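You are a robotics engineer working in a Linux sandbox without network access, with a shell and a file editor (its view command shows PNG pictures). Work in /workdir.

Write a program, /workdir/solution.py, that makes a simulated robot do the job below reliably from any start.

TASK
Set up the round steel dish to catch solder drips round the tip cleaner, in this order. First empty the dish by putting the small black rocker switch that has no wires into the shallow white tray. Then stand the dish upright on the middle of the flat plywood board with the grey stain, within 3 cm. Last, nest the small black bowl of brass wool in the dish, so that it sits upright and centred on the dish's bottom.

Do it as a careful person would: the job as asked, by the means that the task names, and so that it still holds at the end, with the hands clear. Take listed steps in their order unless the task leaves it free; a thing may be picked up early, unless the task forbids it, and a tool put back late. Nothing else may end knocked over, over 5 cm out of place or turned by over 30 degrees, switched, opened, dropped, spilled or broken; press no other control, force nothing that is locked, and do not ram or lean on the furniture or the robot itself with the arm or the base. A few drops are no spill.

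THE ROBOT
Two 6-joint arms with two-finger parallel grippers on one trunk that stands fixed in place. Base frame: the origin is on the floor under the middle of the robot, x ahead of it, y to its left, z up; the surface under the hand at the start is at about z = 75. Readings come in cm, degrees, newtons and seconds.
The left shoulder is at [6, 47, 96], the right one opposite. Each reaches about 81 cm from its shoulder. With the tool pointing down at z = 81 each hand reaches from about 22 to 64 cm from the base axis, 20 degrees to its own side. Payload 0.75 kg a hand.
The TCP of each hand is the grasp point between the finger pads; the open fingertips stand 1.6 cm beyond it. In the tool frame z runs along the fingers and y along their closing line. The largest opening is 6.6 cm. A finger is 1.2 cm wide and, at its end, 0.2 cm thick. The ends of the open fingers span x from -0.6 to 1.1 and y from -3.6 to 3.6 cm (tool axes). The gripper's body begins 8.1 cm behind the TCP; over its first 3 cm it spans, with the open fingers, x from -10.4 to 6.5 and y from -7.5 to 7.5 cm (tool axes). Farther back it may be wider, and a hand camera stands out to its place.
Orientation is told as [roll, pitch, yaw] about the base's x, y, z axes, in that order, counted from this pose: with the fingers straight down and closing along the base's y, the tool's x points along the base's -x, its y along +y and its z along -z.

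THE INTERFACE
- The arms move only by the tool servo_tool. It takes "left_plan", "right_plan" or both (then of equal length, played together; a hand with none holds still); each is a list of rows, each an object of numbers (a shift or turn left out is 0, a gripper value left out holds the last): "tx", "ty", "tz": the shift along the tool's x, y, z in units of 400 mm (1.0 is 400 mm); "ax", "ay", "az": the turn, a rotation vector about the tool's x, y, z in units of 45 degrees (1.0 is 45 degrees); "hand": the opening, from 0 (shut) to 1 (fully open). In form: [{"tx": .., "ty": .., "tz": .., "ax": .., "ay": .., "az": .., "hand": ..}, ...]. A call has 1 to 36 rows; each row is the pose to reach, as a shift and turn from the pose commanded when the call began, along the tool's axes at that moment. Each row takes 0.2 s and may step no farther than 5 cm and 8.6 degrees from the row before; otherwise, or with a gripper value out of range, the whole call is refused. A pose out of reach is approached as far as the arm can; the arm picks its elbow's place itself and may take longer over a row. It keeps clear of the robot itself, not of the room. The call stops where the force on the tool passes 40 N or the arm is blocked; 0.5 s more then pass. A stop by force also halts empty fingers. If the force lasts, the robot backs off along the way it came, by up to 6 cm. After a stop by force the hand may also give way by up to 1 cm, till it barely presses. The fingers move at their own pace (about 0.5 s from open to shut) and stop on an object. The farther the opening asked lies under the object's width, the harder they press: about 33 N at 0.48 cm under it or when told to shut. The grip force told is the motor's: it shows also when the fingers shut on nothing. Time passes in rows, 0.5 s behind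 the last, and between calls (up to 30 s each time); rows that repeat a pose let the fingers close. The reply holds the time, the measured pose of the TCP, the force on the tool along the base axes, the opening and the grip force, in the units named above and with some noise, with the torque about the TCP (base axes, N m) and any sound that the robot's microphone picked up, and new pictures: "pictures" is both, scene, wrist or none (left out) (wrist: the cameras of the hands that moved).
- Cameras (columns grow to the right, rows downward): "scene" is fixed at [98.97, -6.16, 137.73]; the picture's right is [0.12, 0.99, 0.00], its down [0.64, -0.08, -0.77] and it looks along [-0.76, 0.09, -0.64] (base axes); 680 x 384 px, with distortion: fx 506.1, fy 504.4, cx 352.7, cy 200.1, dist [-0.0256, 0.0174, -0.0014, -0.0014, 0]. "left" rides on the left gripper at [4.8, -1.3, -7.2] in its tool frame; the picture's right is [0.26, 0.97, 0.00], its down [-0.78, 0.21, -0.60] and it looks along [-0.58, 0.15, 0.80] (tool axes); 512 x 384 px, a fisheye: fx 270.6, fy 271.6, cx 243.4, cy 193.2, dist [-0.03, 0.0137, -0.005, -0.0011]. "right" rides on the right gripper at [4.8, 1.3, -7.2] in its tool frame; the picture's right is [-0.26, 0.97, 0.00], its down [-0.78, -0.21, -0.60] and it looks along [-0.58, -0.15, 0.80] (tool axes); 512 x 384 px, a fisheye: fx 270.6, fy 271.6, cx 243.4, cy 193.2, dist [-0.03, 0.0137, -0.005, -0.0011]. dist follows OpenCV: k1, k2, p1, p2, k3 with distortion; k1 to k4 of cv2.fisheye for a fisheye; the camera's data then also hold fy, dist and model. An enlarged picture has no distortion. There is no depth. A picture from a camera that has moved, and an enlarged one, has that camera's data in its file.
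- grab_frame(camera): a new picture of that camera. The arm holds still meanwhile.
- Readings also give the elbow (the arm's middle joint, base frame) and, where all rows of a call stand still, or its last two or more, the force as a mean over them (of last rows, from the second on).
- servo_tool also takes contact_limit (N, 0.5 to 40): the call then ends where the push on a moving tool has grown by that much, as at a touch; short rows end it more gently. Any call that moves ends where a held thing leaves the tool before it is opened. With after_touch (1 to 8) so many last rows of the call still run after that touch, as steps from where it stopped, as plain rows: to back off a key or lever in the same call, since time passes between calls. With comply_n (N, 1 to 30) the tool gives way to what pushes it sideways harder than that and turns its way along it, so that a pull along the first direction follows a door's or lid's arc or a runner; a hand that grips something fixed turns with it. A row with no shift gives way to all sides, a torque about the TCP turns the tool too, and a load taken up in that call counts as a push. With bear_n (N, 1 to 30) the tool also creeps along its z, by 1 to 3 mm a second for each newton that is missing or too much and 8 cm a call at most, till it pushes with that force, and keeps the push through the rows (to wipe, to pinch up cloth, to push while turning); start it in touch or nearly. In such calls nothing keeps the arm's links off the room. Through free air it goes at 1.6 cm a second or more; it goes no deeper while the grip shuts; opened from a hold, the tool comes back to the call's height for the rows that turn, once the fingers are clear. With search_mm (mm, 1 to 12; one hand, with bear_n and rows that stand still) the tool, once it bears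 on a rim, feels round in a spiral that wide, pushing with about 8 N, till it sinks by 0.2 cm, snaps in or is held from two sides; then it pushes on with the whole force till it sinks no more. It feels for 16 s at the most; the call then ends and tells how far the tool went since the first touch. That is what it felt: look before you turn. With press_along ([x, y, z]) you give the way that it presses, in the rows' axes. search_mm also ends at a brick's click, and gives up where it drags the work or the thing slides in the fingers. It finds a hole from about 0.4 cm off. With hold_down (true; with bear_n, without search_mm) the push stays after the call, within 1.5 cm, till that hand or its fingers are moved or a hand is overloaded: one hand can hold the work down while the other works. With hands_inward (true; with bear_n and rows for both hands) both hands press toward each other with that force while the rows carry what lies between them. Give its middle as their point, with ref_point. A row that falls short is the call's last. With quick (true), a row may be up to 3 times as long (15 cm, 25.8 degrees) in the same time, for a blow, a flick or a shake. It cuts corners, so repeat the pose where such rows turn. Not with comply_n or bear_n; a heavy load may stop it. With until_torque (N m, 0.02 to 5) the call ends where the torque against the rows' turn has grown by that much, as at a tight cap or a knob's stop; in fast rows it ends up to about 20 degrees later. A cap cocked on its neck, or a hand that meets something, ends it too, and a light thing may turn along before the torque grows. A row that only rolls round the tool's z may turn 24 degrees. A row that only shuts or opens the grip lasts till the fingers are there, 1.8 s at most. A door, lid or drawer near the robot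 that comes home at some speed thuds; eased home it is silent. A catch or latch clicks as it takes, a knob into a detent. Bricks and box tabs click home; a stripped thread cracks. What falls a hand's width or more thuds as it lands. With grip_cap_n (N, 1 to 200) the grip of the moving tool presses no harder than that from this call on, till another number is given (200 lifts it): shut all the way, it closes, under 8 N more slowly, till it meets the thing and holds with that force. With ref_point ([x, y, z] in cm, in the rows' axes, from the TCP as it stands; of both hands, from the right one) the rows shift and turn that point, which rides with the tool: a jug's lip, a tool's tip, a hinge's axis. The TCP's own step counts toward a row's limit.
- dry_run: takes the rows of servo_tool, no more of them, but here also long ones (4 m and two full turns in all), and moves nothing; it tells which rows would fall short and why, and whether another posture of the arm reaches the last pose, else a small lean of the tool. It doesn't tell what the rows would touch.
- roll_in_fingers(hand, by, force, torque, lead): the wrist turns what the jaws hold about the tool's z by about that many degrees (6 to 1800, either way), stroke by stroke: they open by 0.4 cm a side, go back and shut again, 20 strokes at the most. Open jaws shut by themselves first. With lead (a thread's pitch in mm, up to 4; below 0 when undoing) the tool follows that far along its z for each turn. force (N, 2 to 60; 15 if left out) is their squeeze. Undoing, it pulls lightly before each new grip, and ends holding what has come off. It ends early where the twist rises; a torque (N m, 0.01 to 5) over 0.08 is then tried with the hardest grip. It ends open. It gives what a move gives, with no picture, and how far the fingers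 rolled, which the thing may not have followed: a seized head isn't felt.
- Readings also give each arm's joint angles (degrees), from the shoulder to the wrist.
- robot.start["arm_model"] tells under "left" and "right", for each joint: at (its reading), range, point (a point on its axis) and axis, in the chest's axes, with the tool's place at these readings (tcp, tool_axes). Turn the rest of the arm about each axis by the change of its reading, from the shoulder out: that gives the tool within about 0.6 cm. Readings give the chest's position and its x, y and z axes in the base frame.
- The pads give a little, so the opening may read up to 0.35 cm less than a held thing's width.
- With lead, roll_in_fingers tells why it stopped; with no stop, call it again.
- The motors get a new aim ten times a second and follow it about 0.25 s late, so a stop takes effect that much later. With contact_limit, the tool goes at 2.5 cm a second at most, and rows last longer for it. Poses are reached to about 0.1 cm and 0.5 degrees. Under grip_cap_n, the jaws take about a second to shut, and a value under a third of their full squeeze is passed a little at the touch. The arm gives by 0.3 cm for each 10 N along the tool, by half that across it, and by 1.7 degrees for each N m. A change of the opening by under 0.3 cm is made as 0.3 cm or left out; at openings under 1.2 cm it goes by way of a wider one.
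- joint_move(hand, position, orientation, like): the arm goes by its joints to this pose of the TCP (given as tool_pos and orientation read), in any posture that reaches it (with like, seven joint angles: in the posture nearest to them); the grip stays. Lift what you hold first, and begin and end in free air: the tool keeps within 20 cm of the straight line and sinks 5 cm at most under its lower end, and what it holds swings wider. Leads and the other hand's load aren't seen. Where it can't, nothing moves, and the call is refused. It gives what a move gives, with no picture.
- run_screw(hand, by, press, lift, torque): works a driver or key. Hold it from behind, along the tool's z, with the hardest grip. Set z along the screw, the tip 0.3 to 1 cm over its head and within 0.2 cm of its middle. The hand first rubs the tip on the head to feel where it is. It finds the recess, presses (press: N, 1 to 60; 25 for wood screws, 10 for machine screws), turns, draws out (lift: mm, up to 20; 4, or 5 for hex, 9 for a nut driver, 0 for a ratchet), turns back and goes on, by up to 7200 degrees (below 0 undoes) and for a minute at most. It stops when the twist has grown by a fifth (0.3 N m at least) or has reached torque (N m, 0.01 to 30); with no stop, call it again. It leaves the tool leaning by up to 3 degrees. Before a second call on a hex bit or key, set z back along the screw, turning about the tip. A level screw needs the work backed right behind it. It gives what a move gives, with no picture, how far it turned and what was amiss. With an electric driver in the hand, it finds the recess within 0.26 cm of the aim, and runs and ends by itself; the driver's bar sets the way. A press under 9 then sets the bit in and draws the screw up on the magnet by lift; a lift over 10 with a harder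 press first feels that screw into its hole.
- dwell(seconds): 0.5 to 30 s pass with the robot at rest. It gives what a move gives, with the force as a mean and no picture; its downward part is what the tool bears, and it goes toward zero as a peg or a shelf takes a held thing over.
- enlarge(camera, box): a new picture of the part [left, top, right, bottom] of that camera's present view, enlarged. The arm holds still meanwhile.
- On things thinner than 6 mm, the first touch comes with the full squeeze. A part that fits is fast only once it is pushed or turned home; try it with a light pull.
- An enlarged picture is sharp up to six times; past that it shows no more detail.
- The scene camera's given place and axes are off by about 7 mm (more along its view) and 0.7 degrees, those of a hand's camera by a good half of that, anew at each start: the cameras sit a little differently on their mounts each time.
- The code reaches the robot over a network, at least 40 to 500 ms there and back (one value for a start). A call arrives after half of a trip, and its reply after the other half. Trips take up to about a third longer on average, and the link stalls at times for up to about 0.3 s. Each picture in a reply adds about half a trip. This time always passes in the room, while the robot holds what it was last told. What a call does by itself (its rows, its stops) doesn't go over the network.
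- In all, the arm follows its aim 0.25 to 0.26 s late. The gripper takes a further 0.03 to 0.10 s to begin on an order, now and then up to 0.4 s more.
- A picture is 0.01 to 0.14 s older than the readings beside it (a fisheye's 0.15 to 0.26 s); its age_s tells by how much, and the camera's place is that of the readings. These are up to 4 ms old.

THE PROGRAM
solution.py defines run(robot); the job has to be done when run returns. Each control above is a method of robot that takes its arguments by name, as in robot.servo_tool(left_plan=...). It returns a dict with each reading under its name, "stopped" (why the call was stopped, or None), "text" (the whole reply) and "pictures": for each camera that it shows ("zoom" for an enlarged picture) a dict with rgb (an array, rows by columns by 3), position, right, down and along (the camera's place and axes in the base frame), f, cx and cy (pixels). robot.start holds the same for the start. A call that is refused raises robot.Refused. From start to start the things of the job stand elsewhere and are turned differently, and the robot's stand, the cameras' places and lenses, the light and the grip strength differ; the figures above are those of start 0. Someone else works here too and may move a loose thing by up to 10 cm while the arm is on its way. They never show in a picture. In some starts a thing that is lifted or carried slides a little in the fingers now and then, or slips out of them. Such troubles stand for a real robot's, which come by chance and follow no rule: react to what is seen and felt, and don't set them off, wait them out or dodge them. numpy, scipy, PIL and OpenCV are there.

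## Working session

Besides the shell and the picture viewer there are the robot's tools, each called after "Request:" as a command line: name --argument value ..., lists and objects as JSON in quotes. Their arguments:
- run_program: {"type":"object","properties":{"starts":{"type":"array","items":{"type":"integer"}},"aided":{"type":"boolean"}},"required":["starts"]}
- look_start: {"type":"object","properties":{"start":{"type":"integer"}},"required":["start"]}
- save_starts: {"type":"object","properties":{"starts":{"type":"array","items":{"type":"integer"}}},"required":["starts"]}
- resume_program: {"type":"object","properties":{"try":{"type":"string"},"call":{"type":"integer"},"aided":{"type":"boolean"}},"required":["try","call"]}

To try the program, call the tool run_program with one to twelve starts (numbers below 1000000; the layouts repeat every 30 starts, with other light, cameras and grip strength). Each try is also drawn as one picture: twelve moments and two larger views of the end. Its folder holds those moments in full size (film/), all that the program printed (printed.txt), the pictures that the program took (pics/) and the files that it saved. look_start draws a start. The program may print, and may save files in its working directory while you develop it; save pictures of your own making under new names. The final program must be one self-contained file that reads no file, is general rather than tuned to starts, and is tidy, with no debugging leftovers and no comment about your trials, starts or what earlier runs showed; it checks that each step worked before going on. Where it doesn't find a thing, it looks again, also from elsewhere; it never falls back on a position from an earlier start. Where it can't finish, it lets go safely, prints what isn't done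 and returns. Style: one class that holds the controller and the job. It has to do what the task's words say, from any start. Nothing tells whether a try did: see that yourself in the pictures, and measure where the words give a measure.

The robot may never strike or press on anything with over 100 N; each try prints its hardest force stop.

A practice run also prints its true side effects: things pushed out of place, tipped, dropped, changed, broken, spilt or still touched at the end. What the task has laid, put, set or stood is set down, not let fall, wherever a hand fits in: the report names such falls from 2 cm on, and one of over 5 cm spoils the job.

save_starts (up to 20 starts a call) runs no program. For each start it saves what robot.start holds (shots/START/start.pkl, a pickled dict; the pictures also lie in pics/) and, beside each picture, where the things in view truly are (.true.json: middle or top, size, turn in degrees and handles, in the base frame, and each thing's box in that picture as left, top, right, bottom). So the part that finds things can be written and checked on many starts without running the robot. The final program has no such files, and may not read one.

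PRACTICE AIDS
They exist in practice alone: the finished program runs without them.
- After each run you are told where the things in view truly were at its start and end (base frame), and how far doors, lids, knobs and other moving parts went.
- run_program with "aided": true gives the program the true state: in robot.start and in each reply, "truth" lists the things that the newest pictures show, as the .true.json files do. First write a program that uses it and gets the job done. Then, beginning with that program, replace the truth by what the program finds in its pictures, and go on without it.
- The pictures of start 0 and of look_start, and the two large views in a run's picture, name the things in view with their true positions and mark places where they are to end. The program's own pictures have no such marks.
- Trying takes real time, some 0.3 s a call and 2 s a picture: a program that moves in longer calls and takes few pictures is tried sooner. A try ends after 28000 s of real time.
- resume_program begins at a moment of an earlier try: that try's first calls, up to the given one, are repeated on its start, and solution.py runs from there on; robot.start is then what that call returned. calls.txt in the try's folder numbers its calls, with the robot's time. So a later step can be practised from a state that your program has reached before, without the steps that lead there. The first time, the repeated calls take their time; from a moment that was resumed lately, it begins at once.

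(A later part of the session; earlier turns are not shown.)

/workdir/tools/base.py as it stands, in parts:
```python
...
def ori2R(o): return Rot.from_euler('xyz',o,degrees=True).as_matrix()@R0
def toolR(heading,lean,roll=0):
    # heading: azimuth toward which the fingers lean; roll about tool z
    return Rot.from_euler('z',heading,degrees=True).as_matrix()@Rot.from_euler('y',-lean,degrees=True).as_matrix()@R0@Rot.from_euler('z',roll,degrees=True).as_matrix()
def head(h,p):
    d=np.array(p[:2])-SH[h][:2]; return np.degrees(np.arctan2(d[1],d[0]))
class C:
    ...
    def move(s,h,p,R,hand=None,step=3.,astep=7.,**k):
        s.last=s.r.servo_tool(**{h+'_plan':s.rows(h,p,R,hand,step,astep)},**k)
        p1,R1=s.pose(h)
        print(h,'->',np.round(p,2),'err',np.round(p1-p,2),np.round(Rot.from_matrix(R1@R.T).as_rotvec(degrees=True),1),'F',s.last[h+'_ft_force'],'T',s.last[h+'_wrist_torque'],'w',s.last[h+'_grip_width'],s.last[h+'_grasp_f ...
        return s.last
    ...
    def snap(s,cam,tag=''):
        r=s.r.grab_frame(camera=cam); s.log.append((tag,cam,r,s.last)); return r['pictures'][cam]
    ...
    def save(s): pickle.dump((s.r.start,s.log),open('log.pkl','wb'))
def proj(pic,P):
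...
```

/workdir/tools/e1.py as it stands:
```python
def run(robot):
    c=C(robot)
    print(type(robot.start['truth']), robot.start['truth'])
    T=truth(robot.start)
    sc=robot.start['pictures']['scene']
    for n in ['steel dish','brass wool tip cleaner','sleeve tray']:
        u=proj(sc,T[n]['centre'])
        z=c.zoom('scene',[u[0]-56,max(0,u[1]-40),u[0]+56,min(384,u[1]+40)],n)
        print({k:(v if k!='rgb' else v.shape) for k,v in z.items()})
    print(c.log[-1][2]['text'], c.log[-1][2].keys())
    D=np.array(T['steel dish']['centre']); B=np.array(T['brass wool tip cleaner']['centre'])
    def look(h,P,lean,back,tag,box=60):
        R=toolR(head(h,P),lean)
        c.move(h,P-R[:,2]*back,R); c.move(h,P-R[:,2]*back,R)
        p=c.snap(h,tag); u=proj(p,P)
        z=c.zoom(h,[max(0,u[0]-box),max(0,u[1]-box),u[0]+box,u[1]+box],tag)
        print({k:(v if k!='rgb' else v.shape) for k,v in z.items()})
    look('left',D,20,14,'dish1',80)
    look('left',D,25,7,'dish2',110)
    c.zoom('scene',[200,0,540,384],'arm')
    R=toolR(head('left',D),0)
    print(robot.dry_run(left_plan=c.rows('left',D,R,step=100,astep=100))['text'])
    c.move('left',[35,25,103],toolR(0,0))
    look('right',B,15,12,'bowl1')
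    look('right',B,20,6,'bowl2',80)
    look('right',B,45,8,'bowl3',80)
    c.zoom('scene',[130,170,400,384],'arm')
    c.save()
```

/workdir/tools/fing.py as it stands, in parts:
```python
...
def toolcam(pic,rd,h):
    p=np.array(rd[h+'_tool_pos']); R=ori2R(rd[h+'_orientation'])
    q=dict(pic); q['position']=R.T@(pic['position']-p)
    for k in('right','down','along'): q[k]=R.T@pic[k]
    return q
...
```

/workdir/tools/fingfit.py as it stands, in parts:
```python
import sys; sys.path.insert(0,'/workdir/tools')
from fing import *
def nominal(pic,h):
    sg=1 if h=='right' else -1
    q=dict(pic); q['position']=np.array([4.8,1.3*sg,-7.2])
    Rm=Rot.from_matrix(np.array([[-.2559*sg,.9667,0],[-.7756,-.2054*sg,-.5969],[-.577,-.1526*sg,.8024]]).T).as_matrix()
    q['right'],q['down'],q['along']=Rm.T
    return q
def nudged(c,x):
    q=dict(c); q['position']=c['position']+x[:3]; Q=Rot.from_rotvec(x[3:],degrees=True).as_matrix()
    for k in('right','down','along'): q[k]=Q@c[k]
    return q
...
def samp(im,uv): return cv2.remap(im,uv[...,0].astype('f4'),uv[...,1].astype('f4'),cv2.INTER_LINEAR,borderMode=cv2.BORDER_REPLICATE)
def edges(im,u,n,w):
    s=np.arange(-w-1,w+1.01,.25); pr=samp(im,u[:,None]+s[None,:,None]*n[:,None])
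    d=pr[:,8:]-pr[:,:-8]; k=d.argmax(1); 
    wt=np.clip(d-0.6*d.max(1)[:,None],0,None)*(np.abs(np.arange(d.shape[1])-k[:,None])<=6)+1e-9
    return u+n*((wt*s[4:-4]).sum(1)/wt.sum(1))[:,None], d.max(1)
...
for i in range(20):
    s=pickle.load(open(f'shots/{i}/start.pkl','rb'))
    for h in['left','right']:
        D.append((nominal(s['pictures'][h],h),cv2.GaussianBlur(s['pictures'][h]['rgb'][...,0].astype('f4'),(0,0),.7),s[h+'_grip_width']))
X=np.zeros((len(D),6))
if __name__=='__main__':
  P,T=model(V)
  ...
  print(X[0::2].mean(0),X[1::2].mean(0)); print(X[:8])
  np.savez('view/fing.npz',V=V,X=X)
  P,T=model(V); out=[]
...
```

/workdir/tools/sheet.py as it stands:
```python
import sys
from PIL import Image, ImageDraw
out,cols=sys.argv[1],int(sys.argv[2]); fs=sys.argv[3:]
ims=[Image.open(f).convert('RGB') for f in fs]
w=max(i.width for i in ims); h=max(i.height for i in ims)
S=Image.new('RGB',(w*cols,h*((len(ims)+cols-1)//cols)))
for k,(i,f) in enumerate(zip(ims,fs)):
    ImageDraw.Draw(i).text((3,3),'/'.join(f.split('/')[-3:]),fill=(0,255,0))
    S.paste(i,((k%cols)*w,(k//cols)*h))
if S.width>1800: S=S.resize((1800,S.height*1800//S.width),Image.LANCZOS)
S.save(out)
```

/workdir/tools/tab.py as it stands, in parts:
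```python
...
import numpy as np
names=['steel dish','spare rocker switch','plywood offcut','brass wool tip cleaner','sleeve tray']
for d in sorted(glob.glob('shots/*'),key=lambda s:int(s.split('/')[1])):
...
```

```bash
cd /workdir; cat > tools/pnp.py <<'E'
import sys,json; sys.path.insert(0,'/workdir/tools')
from fingfit import *
Z=np.load('view/fing.npz'); X=Z['X']; V=Z['V']
def cal(pic,last,h,x):
    p=np.array(last[h+'_tool_pos']); R=ori2R(last[h+'_orientation'])
    q=dict(pic); q['position']=p+R@(np.array([4.8,1.3 if h=='right' else -1.3,-7.2])+x[:3]); Q=R@Rot.from_rotvec(x[3:],degrees=True).as_matrix()@R.T
    for k in('right','down','along'): q[k]=Q@pic[k]
    return q,p,R
def circ(c,r,z,n=48):
    a=np.arange(n)*2*np.pi/n; N=np.c_[np.cos(a),np.sin(a),0*a]; return np.r_[c[:2],z]+r*N,N
def rect(t,z,n=9,f=.8):
    y=np.radians(t['yaw']); e=np.array([np.cos(y),np.sin(y),0]); g=np.array([-e[1],e[0],0]); A,B=t['size'][0]/2,t['size'][1]/2; c=np.r_[t['centre'][:2],z]
    s=np.linspace(-f,f,n); P=[];N=[]
    for m in(-1,1):
        for k in s: P+=[c+A*k*e+B*m*g,c+A*m*e+B*k*g]; N+=[m*g,m*e]
    return np.array(P),np.array(N)
def onorm(c,P,N):
    u=proj(c,P); t=proj(c,P+1e-3*np.cross([0,0,1],N))-u; t/=np.linalg.norm(t,axis=1)[:,None]; n=np.c_[-t[:,1],t[:,0]]
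    return u,n*np.sign(((proj(c,P+1e-3*N)-u)*n).sum(1))[:,None]
def pnp(c,T):
    I=cv2.GaussianBlur(c['rgb'].astype('f4'),(0,0),.8); ch=(I[...,0]-I[...,2])/(I[...,0]+I[...,2]+20)*100; lum=np.log(I.sum(2)+20)*50
    dark=cv2.dilate((I[...,0]<55).astype('u1'),np.ones((5,5))); 
    parts=[(circ(T['steel dish']['centre'],5.45,79.1),ch),(rect(T['sleeve tray'],76.6),ch),(rect(T['plywood offcut'],76.8,14,.9),-lum)]
    def vis(u): return (u[:,0]>5)&(u[:,0]<505)&(u[:,1]>5)&(u[:,1]<378)&(samp(dark.astype('f4'),u[None])[0]<.5)
    g=np.stack(np.meshgrid(*[np.arange(-5,5.1,.5)]*3),-1).reshape(-1,3); best=[]
    UN=[onorm(c,P,N) for (P,N),f in parts]
    for w in g:
        cc=nudged(c,np.r_[0,0,0,w]); sc=0
        for ((P,N),f),(u0,n) in zip(parts,UN):
            u=proj(cc,P); sc+=(np.clip(samp(f,(u+2*n)[None])-samp(f,(u-2*n)[None]),-10,10)[0]*vis(u)).sum()
        best.append(sc)
    x=np.r_[0,0,0,g[np.argmax(best)]]
    for w in[6,4,3,2]:
        E=[]
        for (P,N),f in parts:
            u,n=onorm(nudged(c,x),P,N); e,st=edges(f,u,n,w); ok=vis(u)&(st>3); E.append((P[ok],e[ok],n[ok]))
        P,e,n=[np.vstack(a) for a in zip(*E)]
        o=least_squares(lambda x:np.r_[((proj(nudged(c,x),P)-e)*n).sum(1)/.4,x[:3]/3],x,loss='cauchy'); x=o.x
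    return x,np.median(np.abs(o.fun))*.4,len(P)
if __name__=='__main__':
 for i in range(12):
  s=pickle.load(open(f'shots/{i}/start.pkl','rb')); T={}
  for c in ['scene','left','right']:
    for t in json.load(open(f'shots/{i}/pics/000_{c}.true.json'))['things']:
        if 'centre' in t: T[t['name']]=t
  for k,h in enumerate(['left','right']):
    c,p,R=cal(s['pictures'][h],s,h,X[2*i+k]); x,m,n=pnp(c,T)
    Q=Rot.from_rotvec(x[3:],degrees=True).as_matrix(); tcp=c['position']+x[:3]+Q@(p-c['position'])
    print(i,h,'cam',np.round(x,2),'res %.2f'%m,n,'tcp shift',np.round(tcp-p,2),'finger cal (base)',np.round(R@X[2*i+k][:3],2))
E
time python3 tools/pnp.py
```

```text
0 left cam [ 0.14  0.93 -0.38  1.68 -0.85 -2.49] res 0.23 81 tcp shift [ 0.31  0.93 -0.26] finger cal (base) [ 0.22 -0.27 -0.29]
0 right cam [ 1.17  0.19  0.12 -0.35  0.95 -0.7 ] res 0.21 61 tcp shift [1.03 0.1  0.06] finger cal (base) [ 0.69  0.34 -0.04]
1 left cam [ 0.07  0.31  0.11 -1.7   1.04 -2.07] res 0.19 112 tcp shift [-0.03 -0.05  0.01] finger cal (base) [ 0.46  0.28 -0.23]
1 right cam [ 0.13  0.17  0.08 -0.6  -0.99  3.5 ] res 0.13 86 tcp shift [0.34 0.38 0.18] finger cal (base) [ 0.16  0.31 -0.29]
2 left cam [ 0.15  0.68 -0.69  0.56 -2.64  1.5 ] res 0.38 99 tcp shift [ 0.41  0.85 -0.47] finger cal (base) [ 0.52 -0.17 -0.65]
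2 right cam [ 1.01  0.16  0.59  0.97  2.96 -3.68] res 0.37 83 tcp shift [0.55 0.   0.34] finger cal (base) [ 0.16 -0.14 -0.16]
3 left cam [ 0.19  0.14  0.31 -2.39  0.86 -0.01] res 0.33 110 tcp shift [ 0.08 -0.16  0.21] finger cal (base) [ 0.39  0.42 -0.17]
3 right cam [ 0.14 -0.01  0.39 -0.4   2.87 -4.3 ] res 0.13 106 tcp shift [-0.36 -0.47  0.13] finger cal (base) [-0.89  0.03  0.18]
4 left cam [-0.03  0.44  0.33 -1.28  0.75 -1.71] res 0.35 119 tcp shift [-0.08  0.14  0.23] finger cal (base) [-0.23 -0.21 -0.17]
4 right cam [-0.16  1.07 -0.58 -1.87 -3.77 -3.06] res 0.10 90 tcp shift [ 0.23  0.54 -0.16] finger cal (base) [-0.43  0.44  0.54]
5 left cam [ 0.73  1.27 -0.77 -0.21  0.4  -0.7 ] res 0.27 83 tcp shift [ 0.69  1.18 -0.81] finger cal (base) [-0.45  0.05  0.22]
5 right cam [ 0.7   0.03  0.26 -0.22  2.04 -0.42] res 0.17 106 tcp shift [ 0.44 -0.03  0.1 ] finger cal (base) [-0.07 -0.17 -0.27]
6 left cam [-0.44  0.57 -0.3  -3.96  0.62  0.61] res 0.34 101 tcp shift [-0.53  0.1  -0.42] finger cal (base) [-0.06  0.21  0.23]
6 right cam [ 0.34  0.05  0.59  1.85  4.09 -0.93] res 0.15 83 tcp shift [-0.16  0.2   0.25] finger cal (base) [ 0.53  0.33 -0.74]
7 left cam [-0.52  0.83 -0.27 -2.46  0.2  -0.68] res 0.23 86 tcp shift [-0.54  0.43 -0.31] finger cal (base) [0.01 0.5  0.59]
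7 right cam [-0.1  -0.13  0.27  1.41  1.43  2.19] res 0.17 108 tcp shift [-0.25  0.24  0.13] finger cal (base) [-0.   -0.27  0.13]
8 left cam [-0.11 -0.29 -0.52  1.93 -3.66 -2.51] res 0.24 101 tcp shift [ 0.43 -0.27 -0.12] finger cal (base) [-0.23 -0.37  0.15]
8 right cam [ 1.55  0.69  0.94 -2.2   0.93 -1.95] res 0.21 62 tcp shift [1.39 0.27 0.93] finger cal (base) [ 0.1  -0.14 -0.23]
9 left cam [ 0.28  0.11  0.14  1.6   0.91 -0.43] res 0.17 115 tcp shift [0.18 0.27 0.12] finger cal (base) [ 0.12 -0.33 -0.34]
9 right cam [-0.11  0.14 -0.12 -0.04 -1.62 -1.49] res 0.07 63 tcp shift [0.05 0.   0.02] finger cal (base) [-0.19  0.02 -0.17]
10 left cam [-0.34  0.23 -0.08 -0.55 -1.2  -2.88] res 0.25 88 tcp shift [-0.14 -0.11  0.02] finger cal (base) [-0.47  0.25  0.28]
10 right cam [-1.13 -1.76  0.1   5.32 -1.44  0.7 ] res 0.12 50 tcp shift [-0.92 -0.97  0.15] finger cal (base) [-0.07 -0.18  0.57]
11 left cam [ 1.01  1.89  0.25 -0.34  2.97 -0.79] res 0.34 74 tcp shift [ 0.65  1.78 -0.01] finger cal (base) [-0.41  0.19 -0.21]
11 right cam [-0.38  0.43 -0.42 -1.8  -3.46  3.69] res 0.27 91 tcp shift [ 0.12  0.53 -0.08] finger cal (base) [-0.14 -0.31  0.11]
real	0m52.623s
user	0m51.345s
sys	0m0.174s
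```

```bash
cd /workdir; python3 tools/sheet.py view/a.png 3 shots/4/pics/000_right.png shots/6/pics/000_right.png shots/3/pics/000_right.png shots/6/pics/000_left.png shots/8/pics/000_left.png shots/0/pics/000_left.png; python3 - <<'E'
import pickle,numpy as np
for i in [4,6,3]:
    s=pickle.load(open(f'/workdir/shots/{i}/start.pkl','rb')); print(s['right_tool_pos'],s['right_orientation'],s['right_joint angles'],s['right_elbow'],s['pictures']['right']['position'],s['pictures']['right']['along'])
E
```

```text
[28.44, -5.44, 106.07] [-0.7, 0.4, 0.1] [61.6, 24.8, 0.0, 55.0, 0.1, 101.0, 61.5] [14.61, -31.2, 120.7] [ 23.74  -4.03 113.44] [ 0.5696 -0.1614 -0.806 ]
[29.07, -20.34, 110.43] [-0.6, 0.3, 0.0] [49.2, -0.3, 0.0, 81.9, -0.1, 99.1, 49.1] [9.81, -42.59, 126.01] [ 24.39 -18.94 117.83] [ 0.5724 -0.1612 -0.804 ]
[30.76, -17.61, 110.28] [-0.6, 0.4, 0.0] [49.9, 6.1, 0.0, 74.3, 0.0, 100.4, 49.8] [11.78, -40.09, 125.19] [ 26.07 -16.22 117.65] [ 0.5723 -0.159  -0.8045]
```

View /workdir/view/a.png

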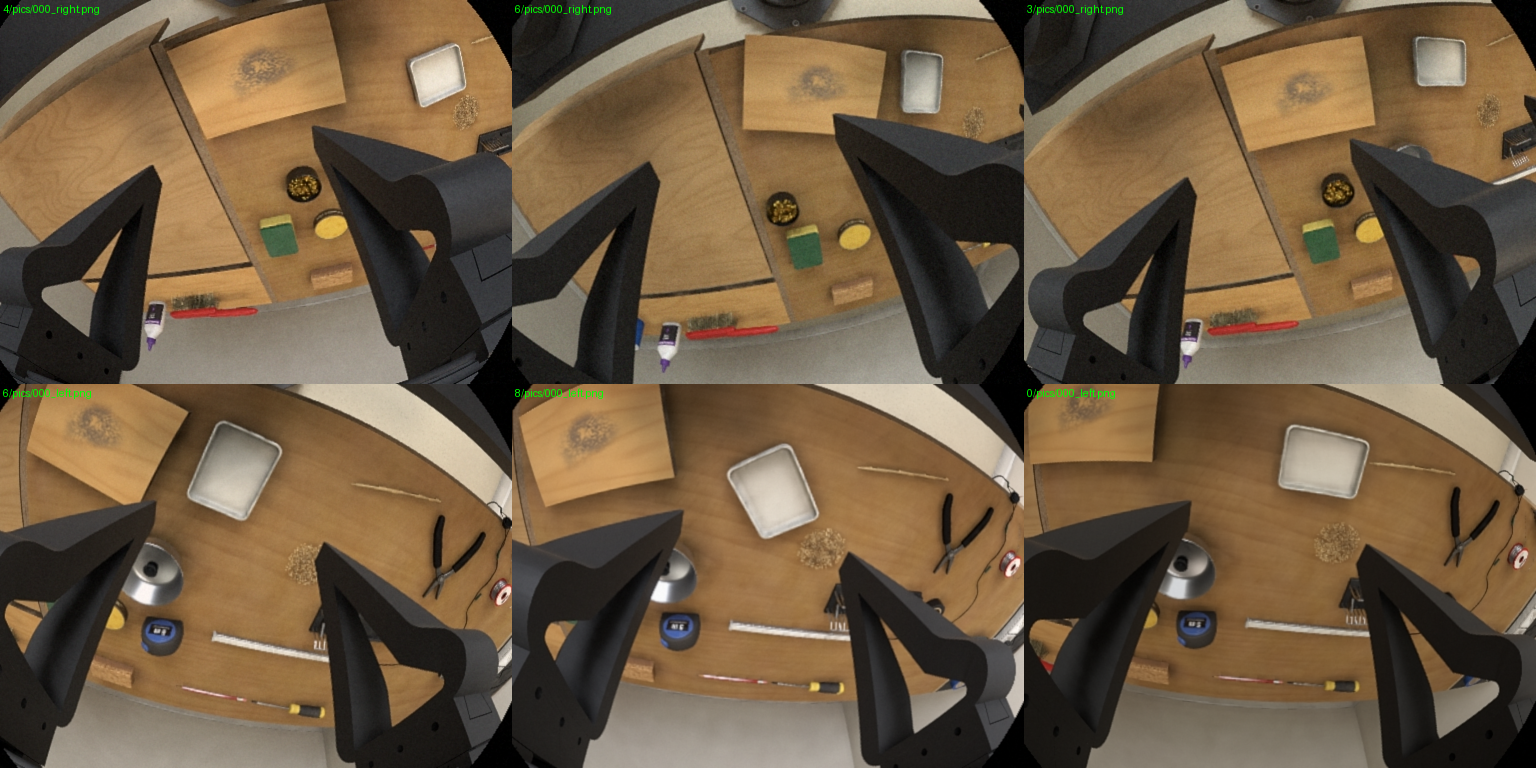

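```bash
cd /workdir; cat > tools/e4.py <<'E'
def run(robot):
    c=C(robot)
    for h in ['left','right']:
        sg=1 if h=='left' else -1
        o='right' if h=='left' else 'left'
        c.move(o,[28,-sg*30,103],toolR(0,0))
        for p,lean,roll,dh in [((40,8,97),0,0,0),((38,6,91),0,0,0),((44,3,92),15,0,0),((42,5,93),0,60,0),((42,5,93),0,-60,0),((40,5,92),20,-90,0),((36,10,90),10,0,25),((36,10,90),10,0,-25),((47,12,93),0,40,0),((33,0,95),10,0,0),((40,8,97),0,0,0)]:
            p=np.array(p,float)*[1,sg,1]+[0,6,0]
            R=toolR(head(h,p)+dh,lean,roll)
            c.move(h,p,R,step=2.5,astep=6)
            c.last=robot.dwell(seconds=0.5)
            c.snap(h,'pose')
    c.save()
E
cat tools/base.py tools/e4.py > solution.py
```

```text
(no output)
```

Request:
run_program --starts '[4,8]' --aided true

```text
start 4: the program ran to its end; ended at 85 s after 68 calls; force stops 0; side effects: none; picture: runs/005_start4/film.png
truly, at the start (base frame, cm): spare rocker switch middle [53.0, 10.0, 76.5], turned -90.0 degrees; sleeve tray top [38.0, 24.8, 75.4], turned -75.0 degrees; steel dish middle [53.0, 10.0, 77.0], turned -90.0 degrees; plywood offcut middle [32.7, -4.1, 75.9], turned -89.0 degrees; brass wool tip cleaner middle [53.7, -2.1, 76.4], turned -58.0 degrees; sleeve tray middle [38.0, 24.8, 75.8], turned -75.0 degrees; spare switch rocker middle [53.0, 10.0, 77.6], turned to -8.0 degrees (shut -8.0, open 8.0); wooden stick middle [31.0, 41.0, 75.2], turned -76.0 degrees
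truly, at the end (base frame, cm): spare rocker switch middle [53.0, 10.0, 76.5], turned -90.0 degrees; sleeve tray top [38.0, 24.8, 75.4], turned -75.0 degrees; steel dish middle [53.0, 10.0, 77.0], turned -90.0 degrees; plywood offcut middle [32.7, -4.1, 75.9], turned -89.0 degrees; brass wool tip cleaner middle [53.7, -2.1, 76.4], turned -58.0 degrees; spare switch rocker middle [53.0, 10.0, 77.6], turned to -8.0 degrees (shut -8.0, open 8.0); sleeve tray middle [38.0, 24.8, 75.8], turned -75.0 degrees; wooden stick middle [31.0, 41.0, 75.2], turned -76.0 degrees; wax tin middle [66.0, 2.0, 76.0], turned -90.0 degrees; sponge middle [66.0, -9.0, 76.6]; tape measure middle [66.0, 13.0, 78.3], turned -80.0 degrees; pliers handle middle [36.8, 54.0, 75.5], turned to 41.0 degrees (shut 0.0, open 44.0); flat-nose pliers middle [37.4, 60.1, 75.6], turned -90.0 degrees; soldering iron rest middle [55.0, 48.0, 77.7], turned -86.0 degrees
truly, parts that move: spare switch rocker turns from -8 (shut) to 8 (open) degrees: -8 at the start, -8 to -8 on the way, -8 at the end; hinged desk lid turns from 0 (shut) to 80 (open) degrees: -0 at the start, -0 to -0 on the way, -0 at the end; pliers handle turns from 0 (shut) to 44 (open) degrees: 41 at the start, 41 to 41 on the way, 41 at the end
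5  0.2] F [-18.1, 11.9, -4.1] T [-0.2, -0.14, 0.03] w 6.6 0.0 [35.1, 30.7, 0.0, 68.2, 0.5, 80.2, -40.1] None t 34.8
left -> [33.  6. 95.] err [ 0.3   0.16 -1.59] [1.6 0.5 0. ] F [11.4, -16.8, 1.0] T [0.3, 0.26, -0.02] w 6.6 0.0 [56.5, 23.2, 0.0, 82.3, -0.5, 66.1, 0.0] None t 38.4
left -> [40. 14. 97.] err [-0.39  0.06  0.45] [-0.8 -0.2 -0.2] F [-8.2, 8.4, -8.8] T [-0.18, -0.31, 0.01] w 6.6 0.0 [44.3, 22.7, 0.0, 75.0, 0.4, 81.7, -0.1] None t 41.5
left -> [ 28  30 103] err [ 0.43 -0.51  0.07] [-0.7 -0.4 -0.1] F [9.1, -8.6, 3.3] T [-0.31, -0.29, 0.01] w 6.6 0.0 [37.7, -14.2, 0.0, 110.9, 0.4, 82.6, 37.5] None t 45.0
right -> [40. -2. 97.] err [-0.03 -0.16  0.67] [ 0.4 -0.3 -0.3] F [-17.6, -22.6, -7.7] T [0.14, -0.15, -0.08] w 6.6 0.1 [52.9, 50.5, 0.0, 25.6, 0.0, 103.4, 0.2] None t 48.3
right -> [38.  0. 91.] err [ 0.23  0.05 -0.14] [-0.1 -0.   0.1] F [9.9, 13.1, 6.2] T [-0.29, 0.2, 0.0] w 6.6 0.1 [55.6, 51.0, 0.0, 37.9, -0.1, 91.2, -0.4] None t 51.0
right -> [44.  3. 92.] err [-0.25  0.04  0.15] [-0.2  0.   0.4] F [5.0, 7.5, 5.1] T [-0.31, 0.17, -0.01] w 6.6 0.0 [53.0, 53.6, 0.0, 31.8, 0.0, 79.8, -0.3] None t 53.7
right -> [42.  1. 93.] err [ 0.95  0.82 -0.54] [ 3.5 -7.9 32.3] F [-8.5, -11.3, -0.7] T [0.39, -0.19, 0.07] w 6.6 0.0 [53.5, 61.1, 0.0, 15.5, -1.9, 95.1, 27.7] None t 56.9
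right -> [42.  1. 93.] err [ 0.44  0.56 -0.55] [  7.1  -1.  -67.2] F [-1.5, -2.0, 0.8] T [-0.04, -0.07, -0.04] w 6.6 0.1 [53.3, 62.6, 0.0, 12.3, -0.5, 98.3, 7.3] None t 59.8
right -> [40.  1. 92.] err [-0.24 -0.22 -2.14] [-1.9  1.5  0. ] F [15.2, 23.0, -1.3] T [-0.38, 0.15, -0.02] w 6.6 0.0 [54.8, 38.4, 0.0, 65.0, 0.0, 59.1, -89.9] None t 65.2
right -> [36. -4. 90.] err [0.02 0.05 0.23] [ 0.2 -0.5  0.4] F [13.4, 19.6, -1.4] T [-0.13, -0.04, 0.04] w 6.6 0.1 [53.5, 30.9, 0.0, 76.2, 4.7, 63.6, -28.8] None t 69.6
right -> [36. -4. 90.] err [ 0.02 -0.29  0.43] [ 0.4  0.1 -0. ] F [-5.9, -10.0, -5.8] T [0.36, -0.14, 0.04] w 6.6 0.0 [56.5, 30.3, 0.0, 76.7, -4.6, 63.8, 28.1] None t 73.4
right -> [47. -6. 93.] err [-0.02  0.28  1.25] [ 0.9 -0.8  0.3] F [-5.9, -7.4, 1.3] T [0.22, -0.33, 0.03] w 6.6 0.1 [45.2, 60.1, 0.0, 13.6, 0.1, 105.1, 39.8] None t 76.7
right -> [33.  6. 95.] err [ 0.23 -0.09 -0.75] [-1.1  0.3 -0.7] F [-0.9, -1.4, 1.2] T [-0.34, 0.1, -0.04] w 6.6 0.2 [62.9, 49.1, 0.0, 35.4, -0.3, 86.7, 0.6] None t 80.7
right -> [40. -2. 97.] err [-0.08  0.09  0.61] [ 1.1 -0.7  0.5] F [-20.7, -25.5, -9.3] T [0.29, -0.22, -0.06] w 6.6 0.1 [53.0, 49.8, 0.0, 27.1, 0.1, 101.8, -0.4] None t 83.9

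start 8: the program ran to its end; ended at 89 s after 68 calls; force stops 1, the hardest at 40 N; side effects: none; picture: runs/005_start8/film.png
truly, at the start (base frame, cm): spare rocker switch middle [53.0, 5.0, 76.5], turned -90.0 degrees; sleeve tray top [39.1, 18.5, 75.4], turned 38.0 degrees; steel dish middle [53.0, 5.0, 77.0], turned -90.0 degrees; plywood offcut middle [34.8, -6.8, 75.9], turned -74.0 degrees; brass wool tip cleaner middle [53.6, -7.7, 76.4], turned 40.0 degrees; sleeve tray middle [39.1, 18.5, 75.8], turned 38.0 degrees; spare switch rocker middle [53.0, 5.0, 77.6], turned to -8.0 degrees (shut -8.0, open 8.0); wooden stick middle [31.0, 36.0, 75.2], turned -76.0 degrees; sponge middle [66.0, -14.0, 76.6]; wax tin middle [66.0, -3.0, 76.0], turned -90.0 degrees; tape measure middle [66.0, 8.0, 78.3], turned -80.0 degrees; pliers handle middle [36.8, 49.0, 75.5], turned to 41.0 degrees (shut 0.0, open 44.0); soldering iron rest middle [55.0, 42.9, 77.7], turned -86.0 degrees
truly, at the end (base frame, cm): spare rocker switch middle [53.0, 5.0, 76.5], turned -90.0 degrees; sleeve tray top [39.1, 18.5, 75.4], turned 38.0 degrees; steel dish middle [53.0, 5.0, 77.0], turned -90.0 degrees; plywood offcut middle [34.8, -6.8, 75.9], turned -74.0 degrees; brass wool tip cleaner middle [53.6, -7.7, 76.4], turned 40.0 degrees; spare switch rocker middle [53.0, 5.0, 77.6], turned to -8.0 degrees (shut -8.0, open 8.0); wooden stick middle [31.0, 36.0, 75.2], turned -76.0 degrees; sleeve tray middle [39.1, 18.5, 75.8], turned 38.0 degrees; wax tin middle [66.0, -3.0, 76.0], turned -90.0 degrees; tape measure middle [66.0, 8.0, 78.3], turned -80.0 degrees; pliers handle middle [36.8, 49.0, 75.5], turned to 41.0 degrees (shut 0.0, open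 44.0); sponge middle [66.0, -14.0, 76.6]; flat-nose pliers middle [37.4, 55.1, 75.6], turned -90.0 degrees; soldering iron rest middle [55.0, 42.9, 77.7], turned -86.0 degrees
truly, parts that move: spare switch rocker turns from -8 (shut) to 8 (open) degrees: -8 at the start, -8 to -8 on the way, -8 at the end; pliers handle turns from 0 (shut) to 44 (open) degrees: 41 at the start, 41 to 41 on the way, 41 at the end; hinged desk lid turns from 0 (shut) to 80 (open) degrees: -0 at the start, -0 to -0 on the way, -0 at the end
 1.6  0.9 -0.4] F [13.6, -18.2, 0.8] T [0.34, 0.33, 0.0] w 6.6 0.1 [56.4, 23.1, 0.0, 81.9, 0.0, 66.8, -0.7] None t 39.8
left -> [40. 14. 97.] err [-0.34 -0.02  0.15] [-0.6 -0.2 -0.2] F [-7.1, 6.0, -7.8] T [-0.22, -0.33, -0.01] w 6.6 0.0 [44.3, 23.0, 0.0, 74.9, 0.3, 81.5, -0.1] None t 43.0
left -> [ 28  30 103] err [ 0.42 -0.28  0.34] [-0.7 -0.4 -0.2] F [10.4, -8.5, 4.3] T [-0.26, -0.25, 0.0] w 6.6 0.1 [37.4, -14.5, 0.0, 110.7, 0.3, 83.1, 37.1] None t 46.8
right -> [40. -2. 97.] err [-0.15 -0.28  0.46] [-0.1 -0.3 -0.6] F [-19.3, -26.0, -8.1] T [0.18, -0.04, -0.02] w 6.6 0.0 [53.0, 50.0, 0.0, 27.1, -0.3, 102.8, 0.6] None t 50.1
right -> [38.  0. 91.] err [ 0.25 -0.1  -0.81] [-0.5  0.1  0. ] F [13.5, 18.7, 4.1] T [-0.32, 0.09, -0.03] w 6.6 0.0 [55.6, 51.1, 0.0, 38.9, -0.2, 90.5, -0.3] None t 53.0
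right -> [44.  3. 92.] err [-0.45  0.18  1.  ] [ 0.2 -0.3  0.6] F [-16.7, -22.1, -2.9] T [-0.26, 0.24, -0.01] w 6.6 0.0 [53.2, 53.2, 0.0, 30.9, 0.0, 80.7, -0.3] None t 56.0
right -> [42.  1. 93.] err [ 1.31  1.16 -0.03] [ 4.3 -9.6 37.6] F [-10.8, -15.2, -0.8] T [0.33, -0.11, 0.06] w 6.6 0.2 [53.4, 60.2, 0.0, 16.4, -1.9, 93.2, 22.3] None t 59.2
right -> [42.  1. 93.] err [0.74 0.99 0.02] [  9.2  -0.9 -64.7] F [-0.6, -0.5, 2.9] T [0.17, -0.24, -0.04] w 6.6 0.0 [53.2, 62.4, 0.0, 11.8, -0.2, 97.1, 4.7] None t 62.3
right -> [40.  1. 92.] err [-0.2  -0.18 -2.39] [-2.1  1.4  0.1] F [16.3, 24.2, -0.8] T [-0.34, 0.13, 0.01] w 6.6 0.0 [54.8, 38.6, 0.0, 64.9, -0.1, 59.0, -90.1] None t 67.9
right -> [36. -4. 90.] err [0.11 0.05 0.28] [ 0.2 -0.4  0.4] F [14.2, 20.1, -2.3] T [0.17, -0.26, 0.05] w 6.6 0.1 [53.4, 31.1, 0.0, 75.8, 4.8, 63.9, -29.0] None t 72.6
right -> [36. -4. 90.] err [ 0.03 -0.36  0.38] [ 0.2 -0.2  0.2] F [-2.8, -5.9, -6.7] T [0.34, -0.07, 0.01] w 6.6 0.0 [56.5, 30.2, 0.0, 77.0, -4.9, 63.5, 28.0] None t 76.7
right -> [47. -6. 93.] err [-0.01  0.28  1.5 ] [ 1.4 -0.7  0. ] F [-9.7, -8.5, 0.1] T [0.26, -0.23, 0.03] w 6.6 0.1 [45.0, 59.4, 0.0, 14.5, 0.6, 104.7, 40.1] None t 80.4
right -> [33.  6. 95.] err [ 9.62 -8.18 -2.67] [ -4.9   6.6 -39.5] F [-11.2, -13.4, -3.5] T [0.13, -0.03, 0.04] w 6.6 0.0 [50.8, 51.5, 0.0, 34.1, -0.1, 92.2, 27.4] stopped in row 5 (right hand): the force on the tool passed its limit at 40 N (the readings are from after the stop); the commanded pose is now the measured one t 83.6
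right -> [40. -2. 97.] err [0.2  0.   0.21] [ 0.2 -0.3 -0.4] F [9.3, 12.5, 6.7] T [-0.19, 0.27, 0.01] w 6.6 0.0 [52.8, 52.4, 0.0, 22.8, -0.1, 104.5, 0.2] None t 87.1
```

```bash
cd /workdir; ls; ls tools runs; cat tools/base.py; cat tools/e4.py
```

```text
pics
runs
shots
solution.py
start0
tools
view
runs:
002_start0
003_start0
004_start0
004_start1
004_start2
005_start4
005_start8

tools:
base.py
e1.py
e2.py
e3.py
e4.py
fing.py
fingfit.py
ident.py
pnp.py
sheet.py
tab.py
import numpy as np, cv2, pickle
from scipy.spatial.transform import Rotation as Rot
R0=np.diag([-1.,1.,-1.])
SH={'left':np.array([6.,47.,96.]),'right':np.array([6.,-47.,96.])}
def ori2R(o): return Rot.from_euler('xyz',o,degrees=True).as_matrix()@R0
def toolR(heading,lean,roll=0):
    # heading: azimuth toward which the fingers lean; roll about tool z
    return Rot.from_euler('z',heading,degrees=True).as_matrix()@Rot.from_euler('y',-lean,degrees=True).as_matrix()@R0@Rot.from_euler('z',roll,degrees=True).as_matrix()
def head(h,p):
    d=np.array(p[:2])-SH[h][:2]; return np.degrees(np.arctan2(d[1],d[0]))
class C:
    def __init__(s,robot):
        s.r=robot; s.last=robot.start; s.log=[]
    def pose(s,h): return np.array(s.last[h+'_tool_pos']),ori2R(s.last[h+'_orientation'])
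    def rows(s,h,p,R,hand=None,step=3.,astep=7.):
        p0,Rc=s.pose(h)
        d=Rc.T@(np.array(p)-p0); w=Rot.from_matrix(Rc.T@R).as_rotvec(degrees=True)
        n=int(max(1,np.ceil(np.linalg.norm(d)/step),np.ceil(np.linalg.norm(w)/astep)))
        n=min(n,36)
        rows=[]
        for i in range(1,n+1):
            t=i/n
            r=dict(zip(['tx','ty','tz','ax','ay','az'],map(float,np.r_[d*t/40,w*t/45])))
            if hand is not None: r['hand']=hand
            rows.append(r)
        return rows
    def move(s,h,p,R,hand=None,step=3.,astep=7.,**k):
        s.last=s.r.servo_tool(**{h+'_plan':s.rows(h,p,R,hand,step,astep)},**k)
        p1,R1=s.pose(h)
        print(h,'->',np.round(p,2),'err',np.round(p1-p,2),np.round(Rot.from_matrix(R1@R.T).as_rotvec(degrees=True),1),'F',s.last[h+'_ft_force'],'T',s.last[h+'_wrist_torque'],'w',s.last[h+'_grip_width'],s.last[h+'_grasp_force'],s.last[h+'_joint angles'],s.last['stopped'],'t',s.last['time'])
        return s.last
    def grip(s,h,w,n=1,**k):
        s.last=s.r.servo_tool(**{h+'_plan':[{'hand':w/6.6}]*n},**k)
        print(h,'grip',w,'F',s.last[h+'_ft_force'],'T',s.last[h+'_wrist_torque'],'w',s.last[h+'_grip_width'],s.last[h+'_grasp_force'],s.last[h+'_tool_pos'],s.last['stopped'],'t',s.last['time'])
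        return s.last
    def snap(s,cam,tag=''):
        r=s.r.grab_frame(camera=cam); s.log.append((tag,cam,r,s.last)); return r['pictures'][cam]
    def zoom(s,cam,box,tag=''):
        r=s.r.enlarge(camera=cam,box=[int(b) for b in box]); s.log.append((tag,'zoom',r,s.last)); return r['pictures']['zoom']
    def save(s): pickle.dump((s.r.start,s.log),open('log.pkl','wb'))
def proj(pic,P):
    P=np.asarray(P,float); d=P-pic['position']
    x,y,z=d@pic['right'],d@pic['down'],d@pic['along']
    k=pic.get('dist'); m=pic.get('model')
    if m=='fisheye':
        r=np.hypot(x,y)+1e-9; th=np.arctan2(r,z); t2=th*th
        sc=th*(1+t2*(k[0]+t2*(k[1]+t2*(k[2]+t2*k[3]))))/r
        a,b=x*sc,y*sc
    else:
        a,b=x/z,y/z
        if k is not None:
            r2=a*a+b*b; g=1+r2*(k[0]+r2*(k[1]+r2*k[4]))
            a,b=a*g+2*k[2]*a*b+k[3]*(r2+2*a*a), b*g+k[2]*(r2+2*b*b)+2*k[3]*a*b
    return np.stack([pic['f']*a+pic['cx'],pic.get('fy',pic['f'])*b+pic['cy']],-1)
def truth(r):
    return {t['name']:t for t in r['truth'] if 'centre' in t}
def run(robot):
    c=C(robot)
    for h in ['left','right']:
        sg=1 if h=='left' else -1
        o='right' if h=='left' else 'left'
        c.move(o,[28,-sg*30,103],toolR(0,0))
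        for p,lean,roll,dh in [((40,8,97),0,0,0),((38,6,91),0,0,0),((44,3,92),15,0,0),((42,5,93),0,60,0),((42,5,93),0,-60,0),((40,5,92),20,-90,0),((36,10,90),10,0,25),((36,10,90),10,0,-25),((47,12,93),0,40,0),((33,0,95),10,0,0),((40,8,97),0,0,0)]:
            p=np.array(p,float)*[1,sg,1]+[0,6,0]
            R=toolR(head(h,p)+dh,lean,roll)
            c.move(h,p,R,step=2.5,astep=6)
            c.last=robot.dwell(seconds=0.5)
            c.snap(h,'pose')
    c.save()
```

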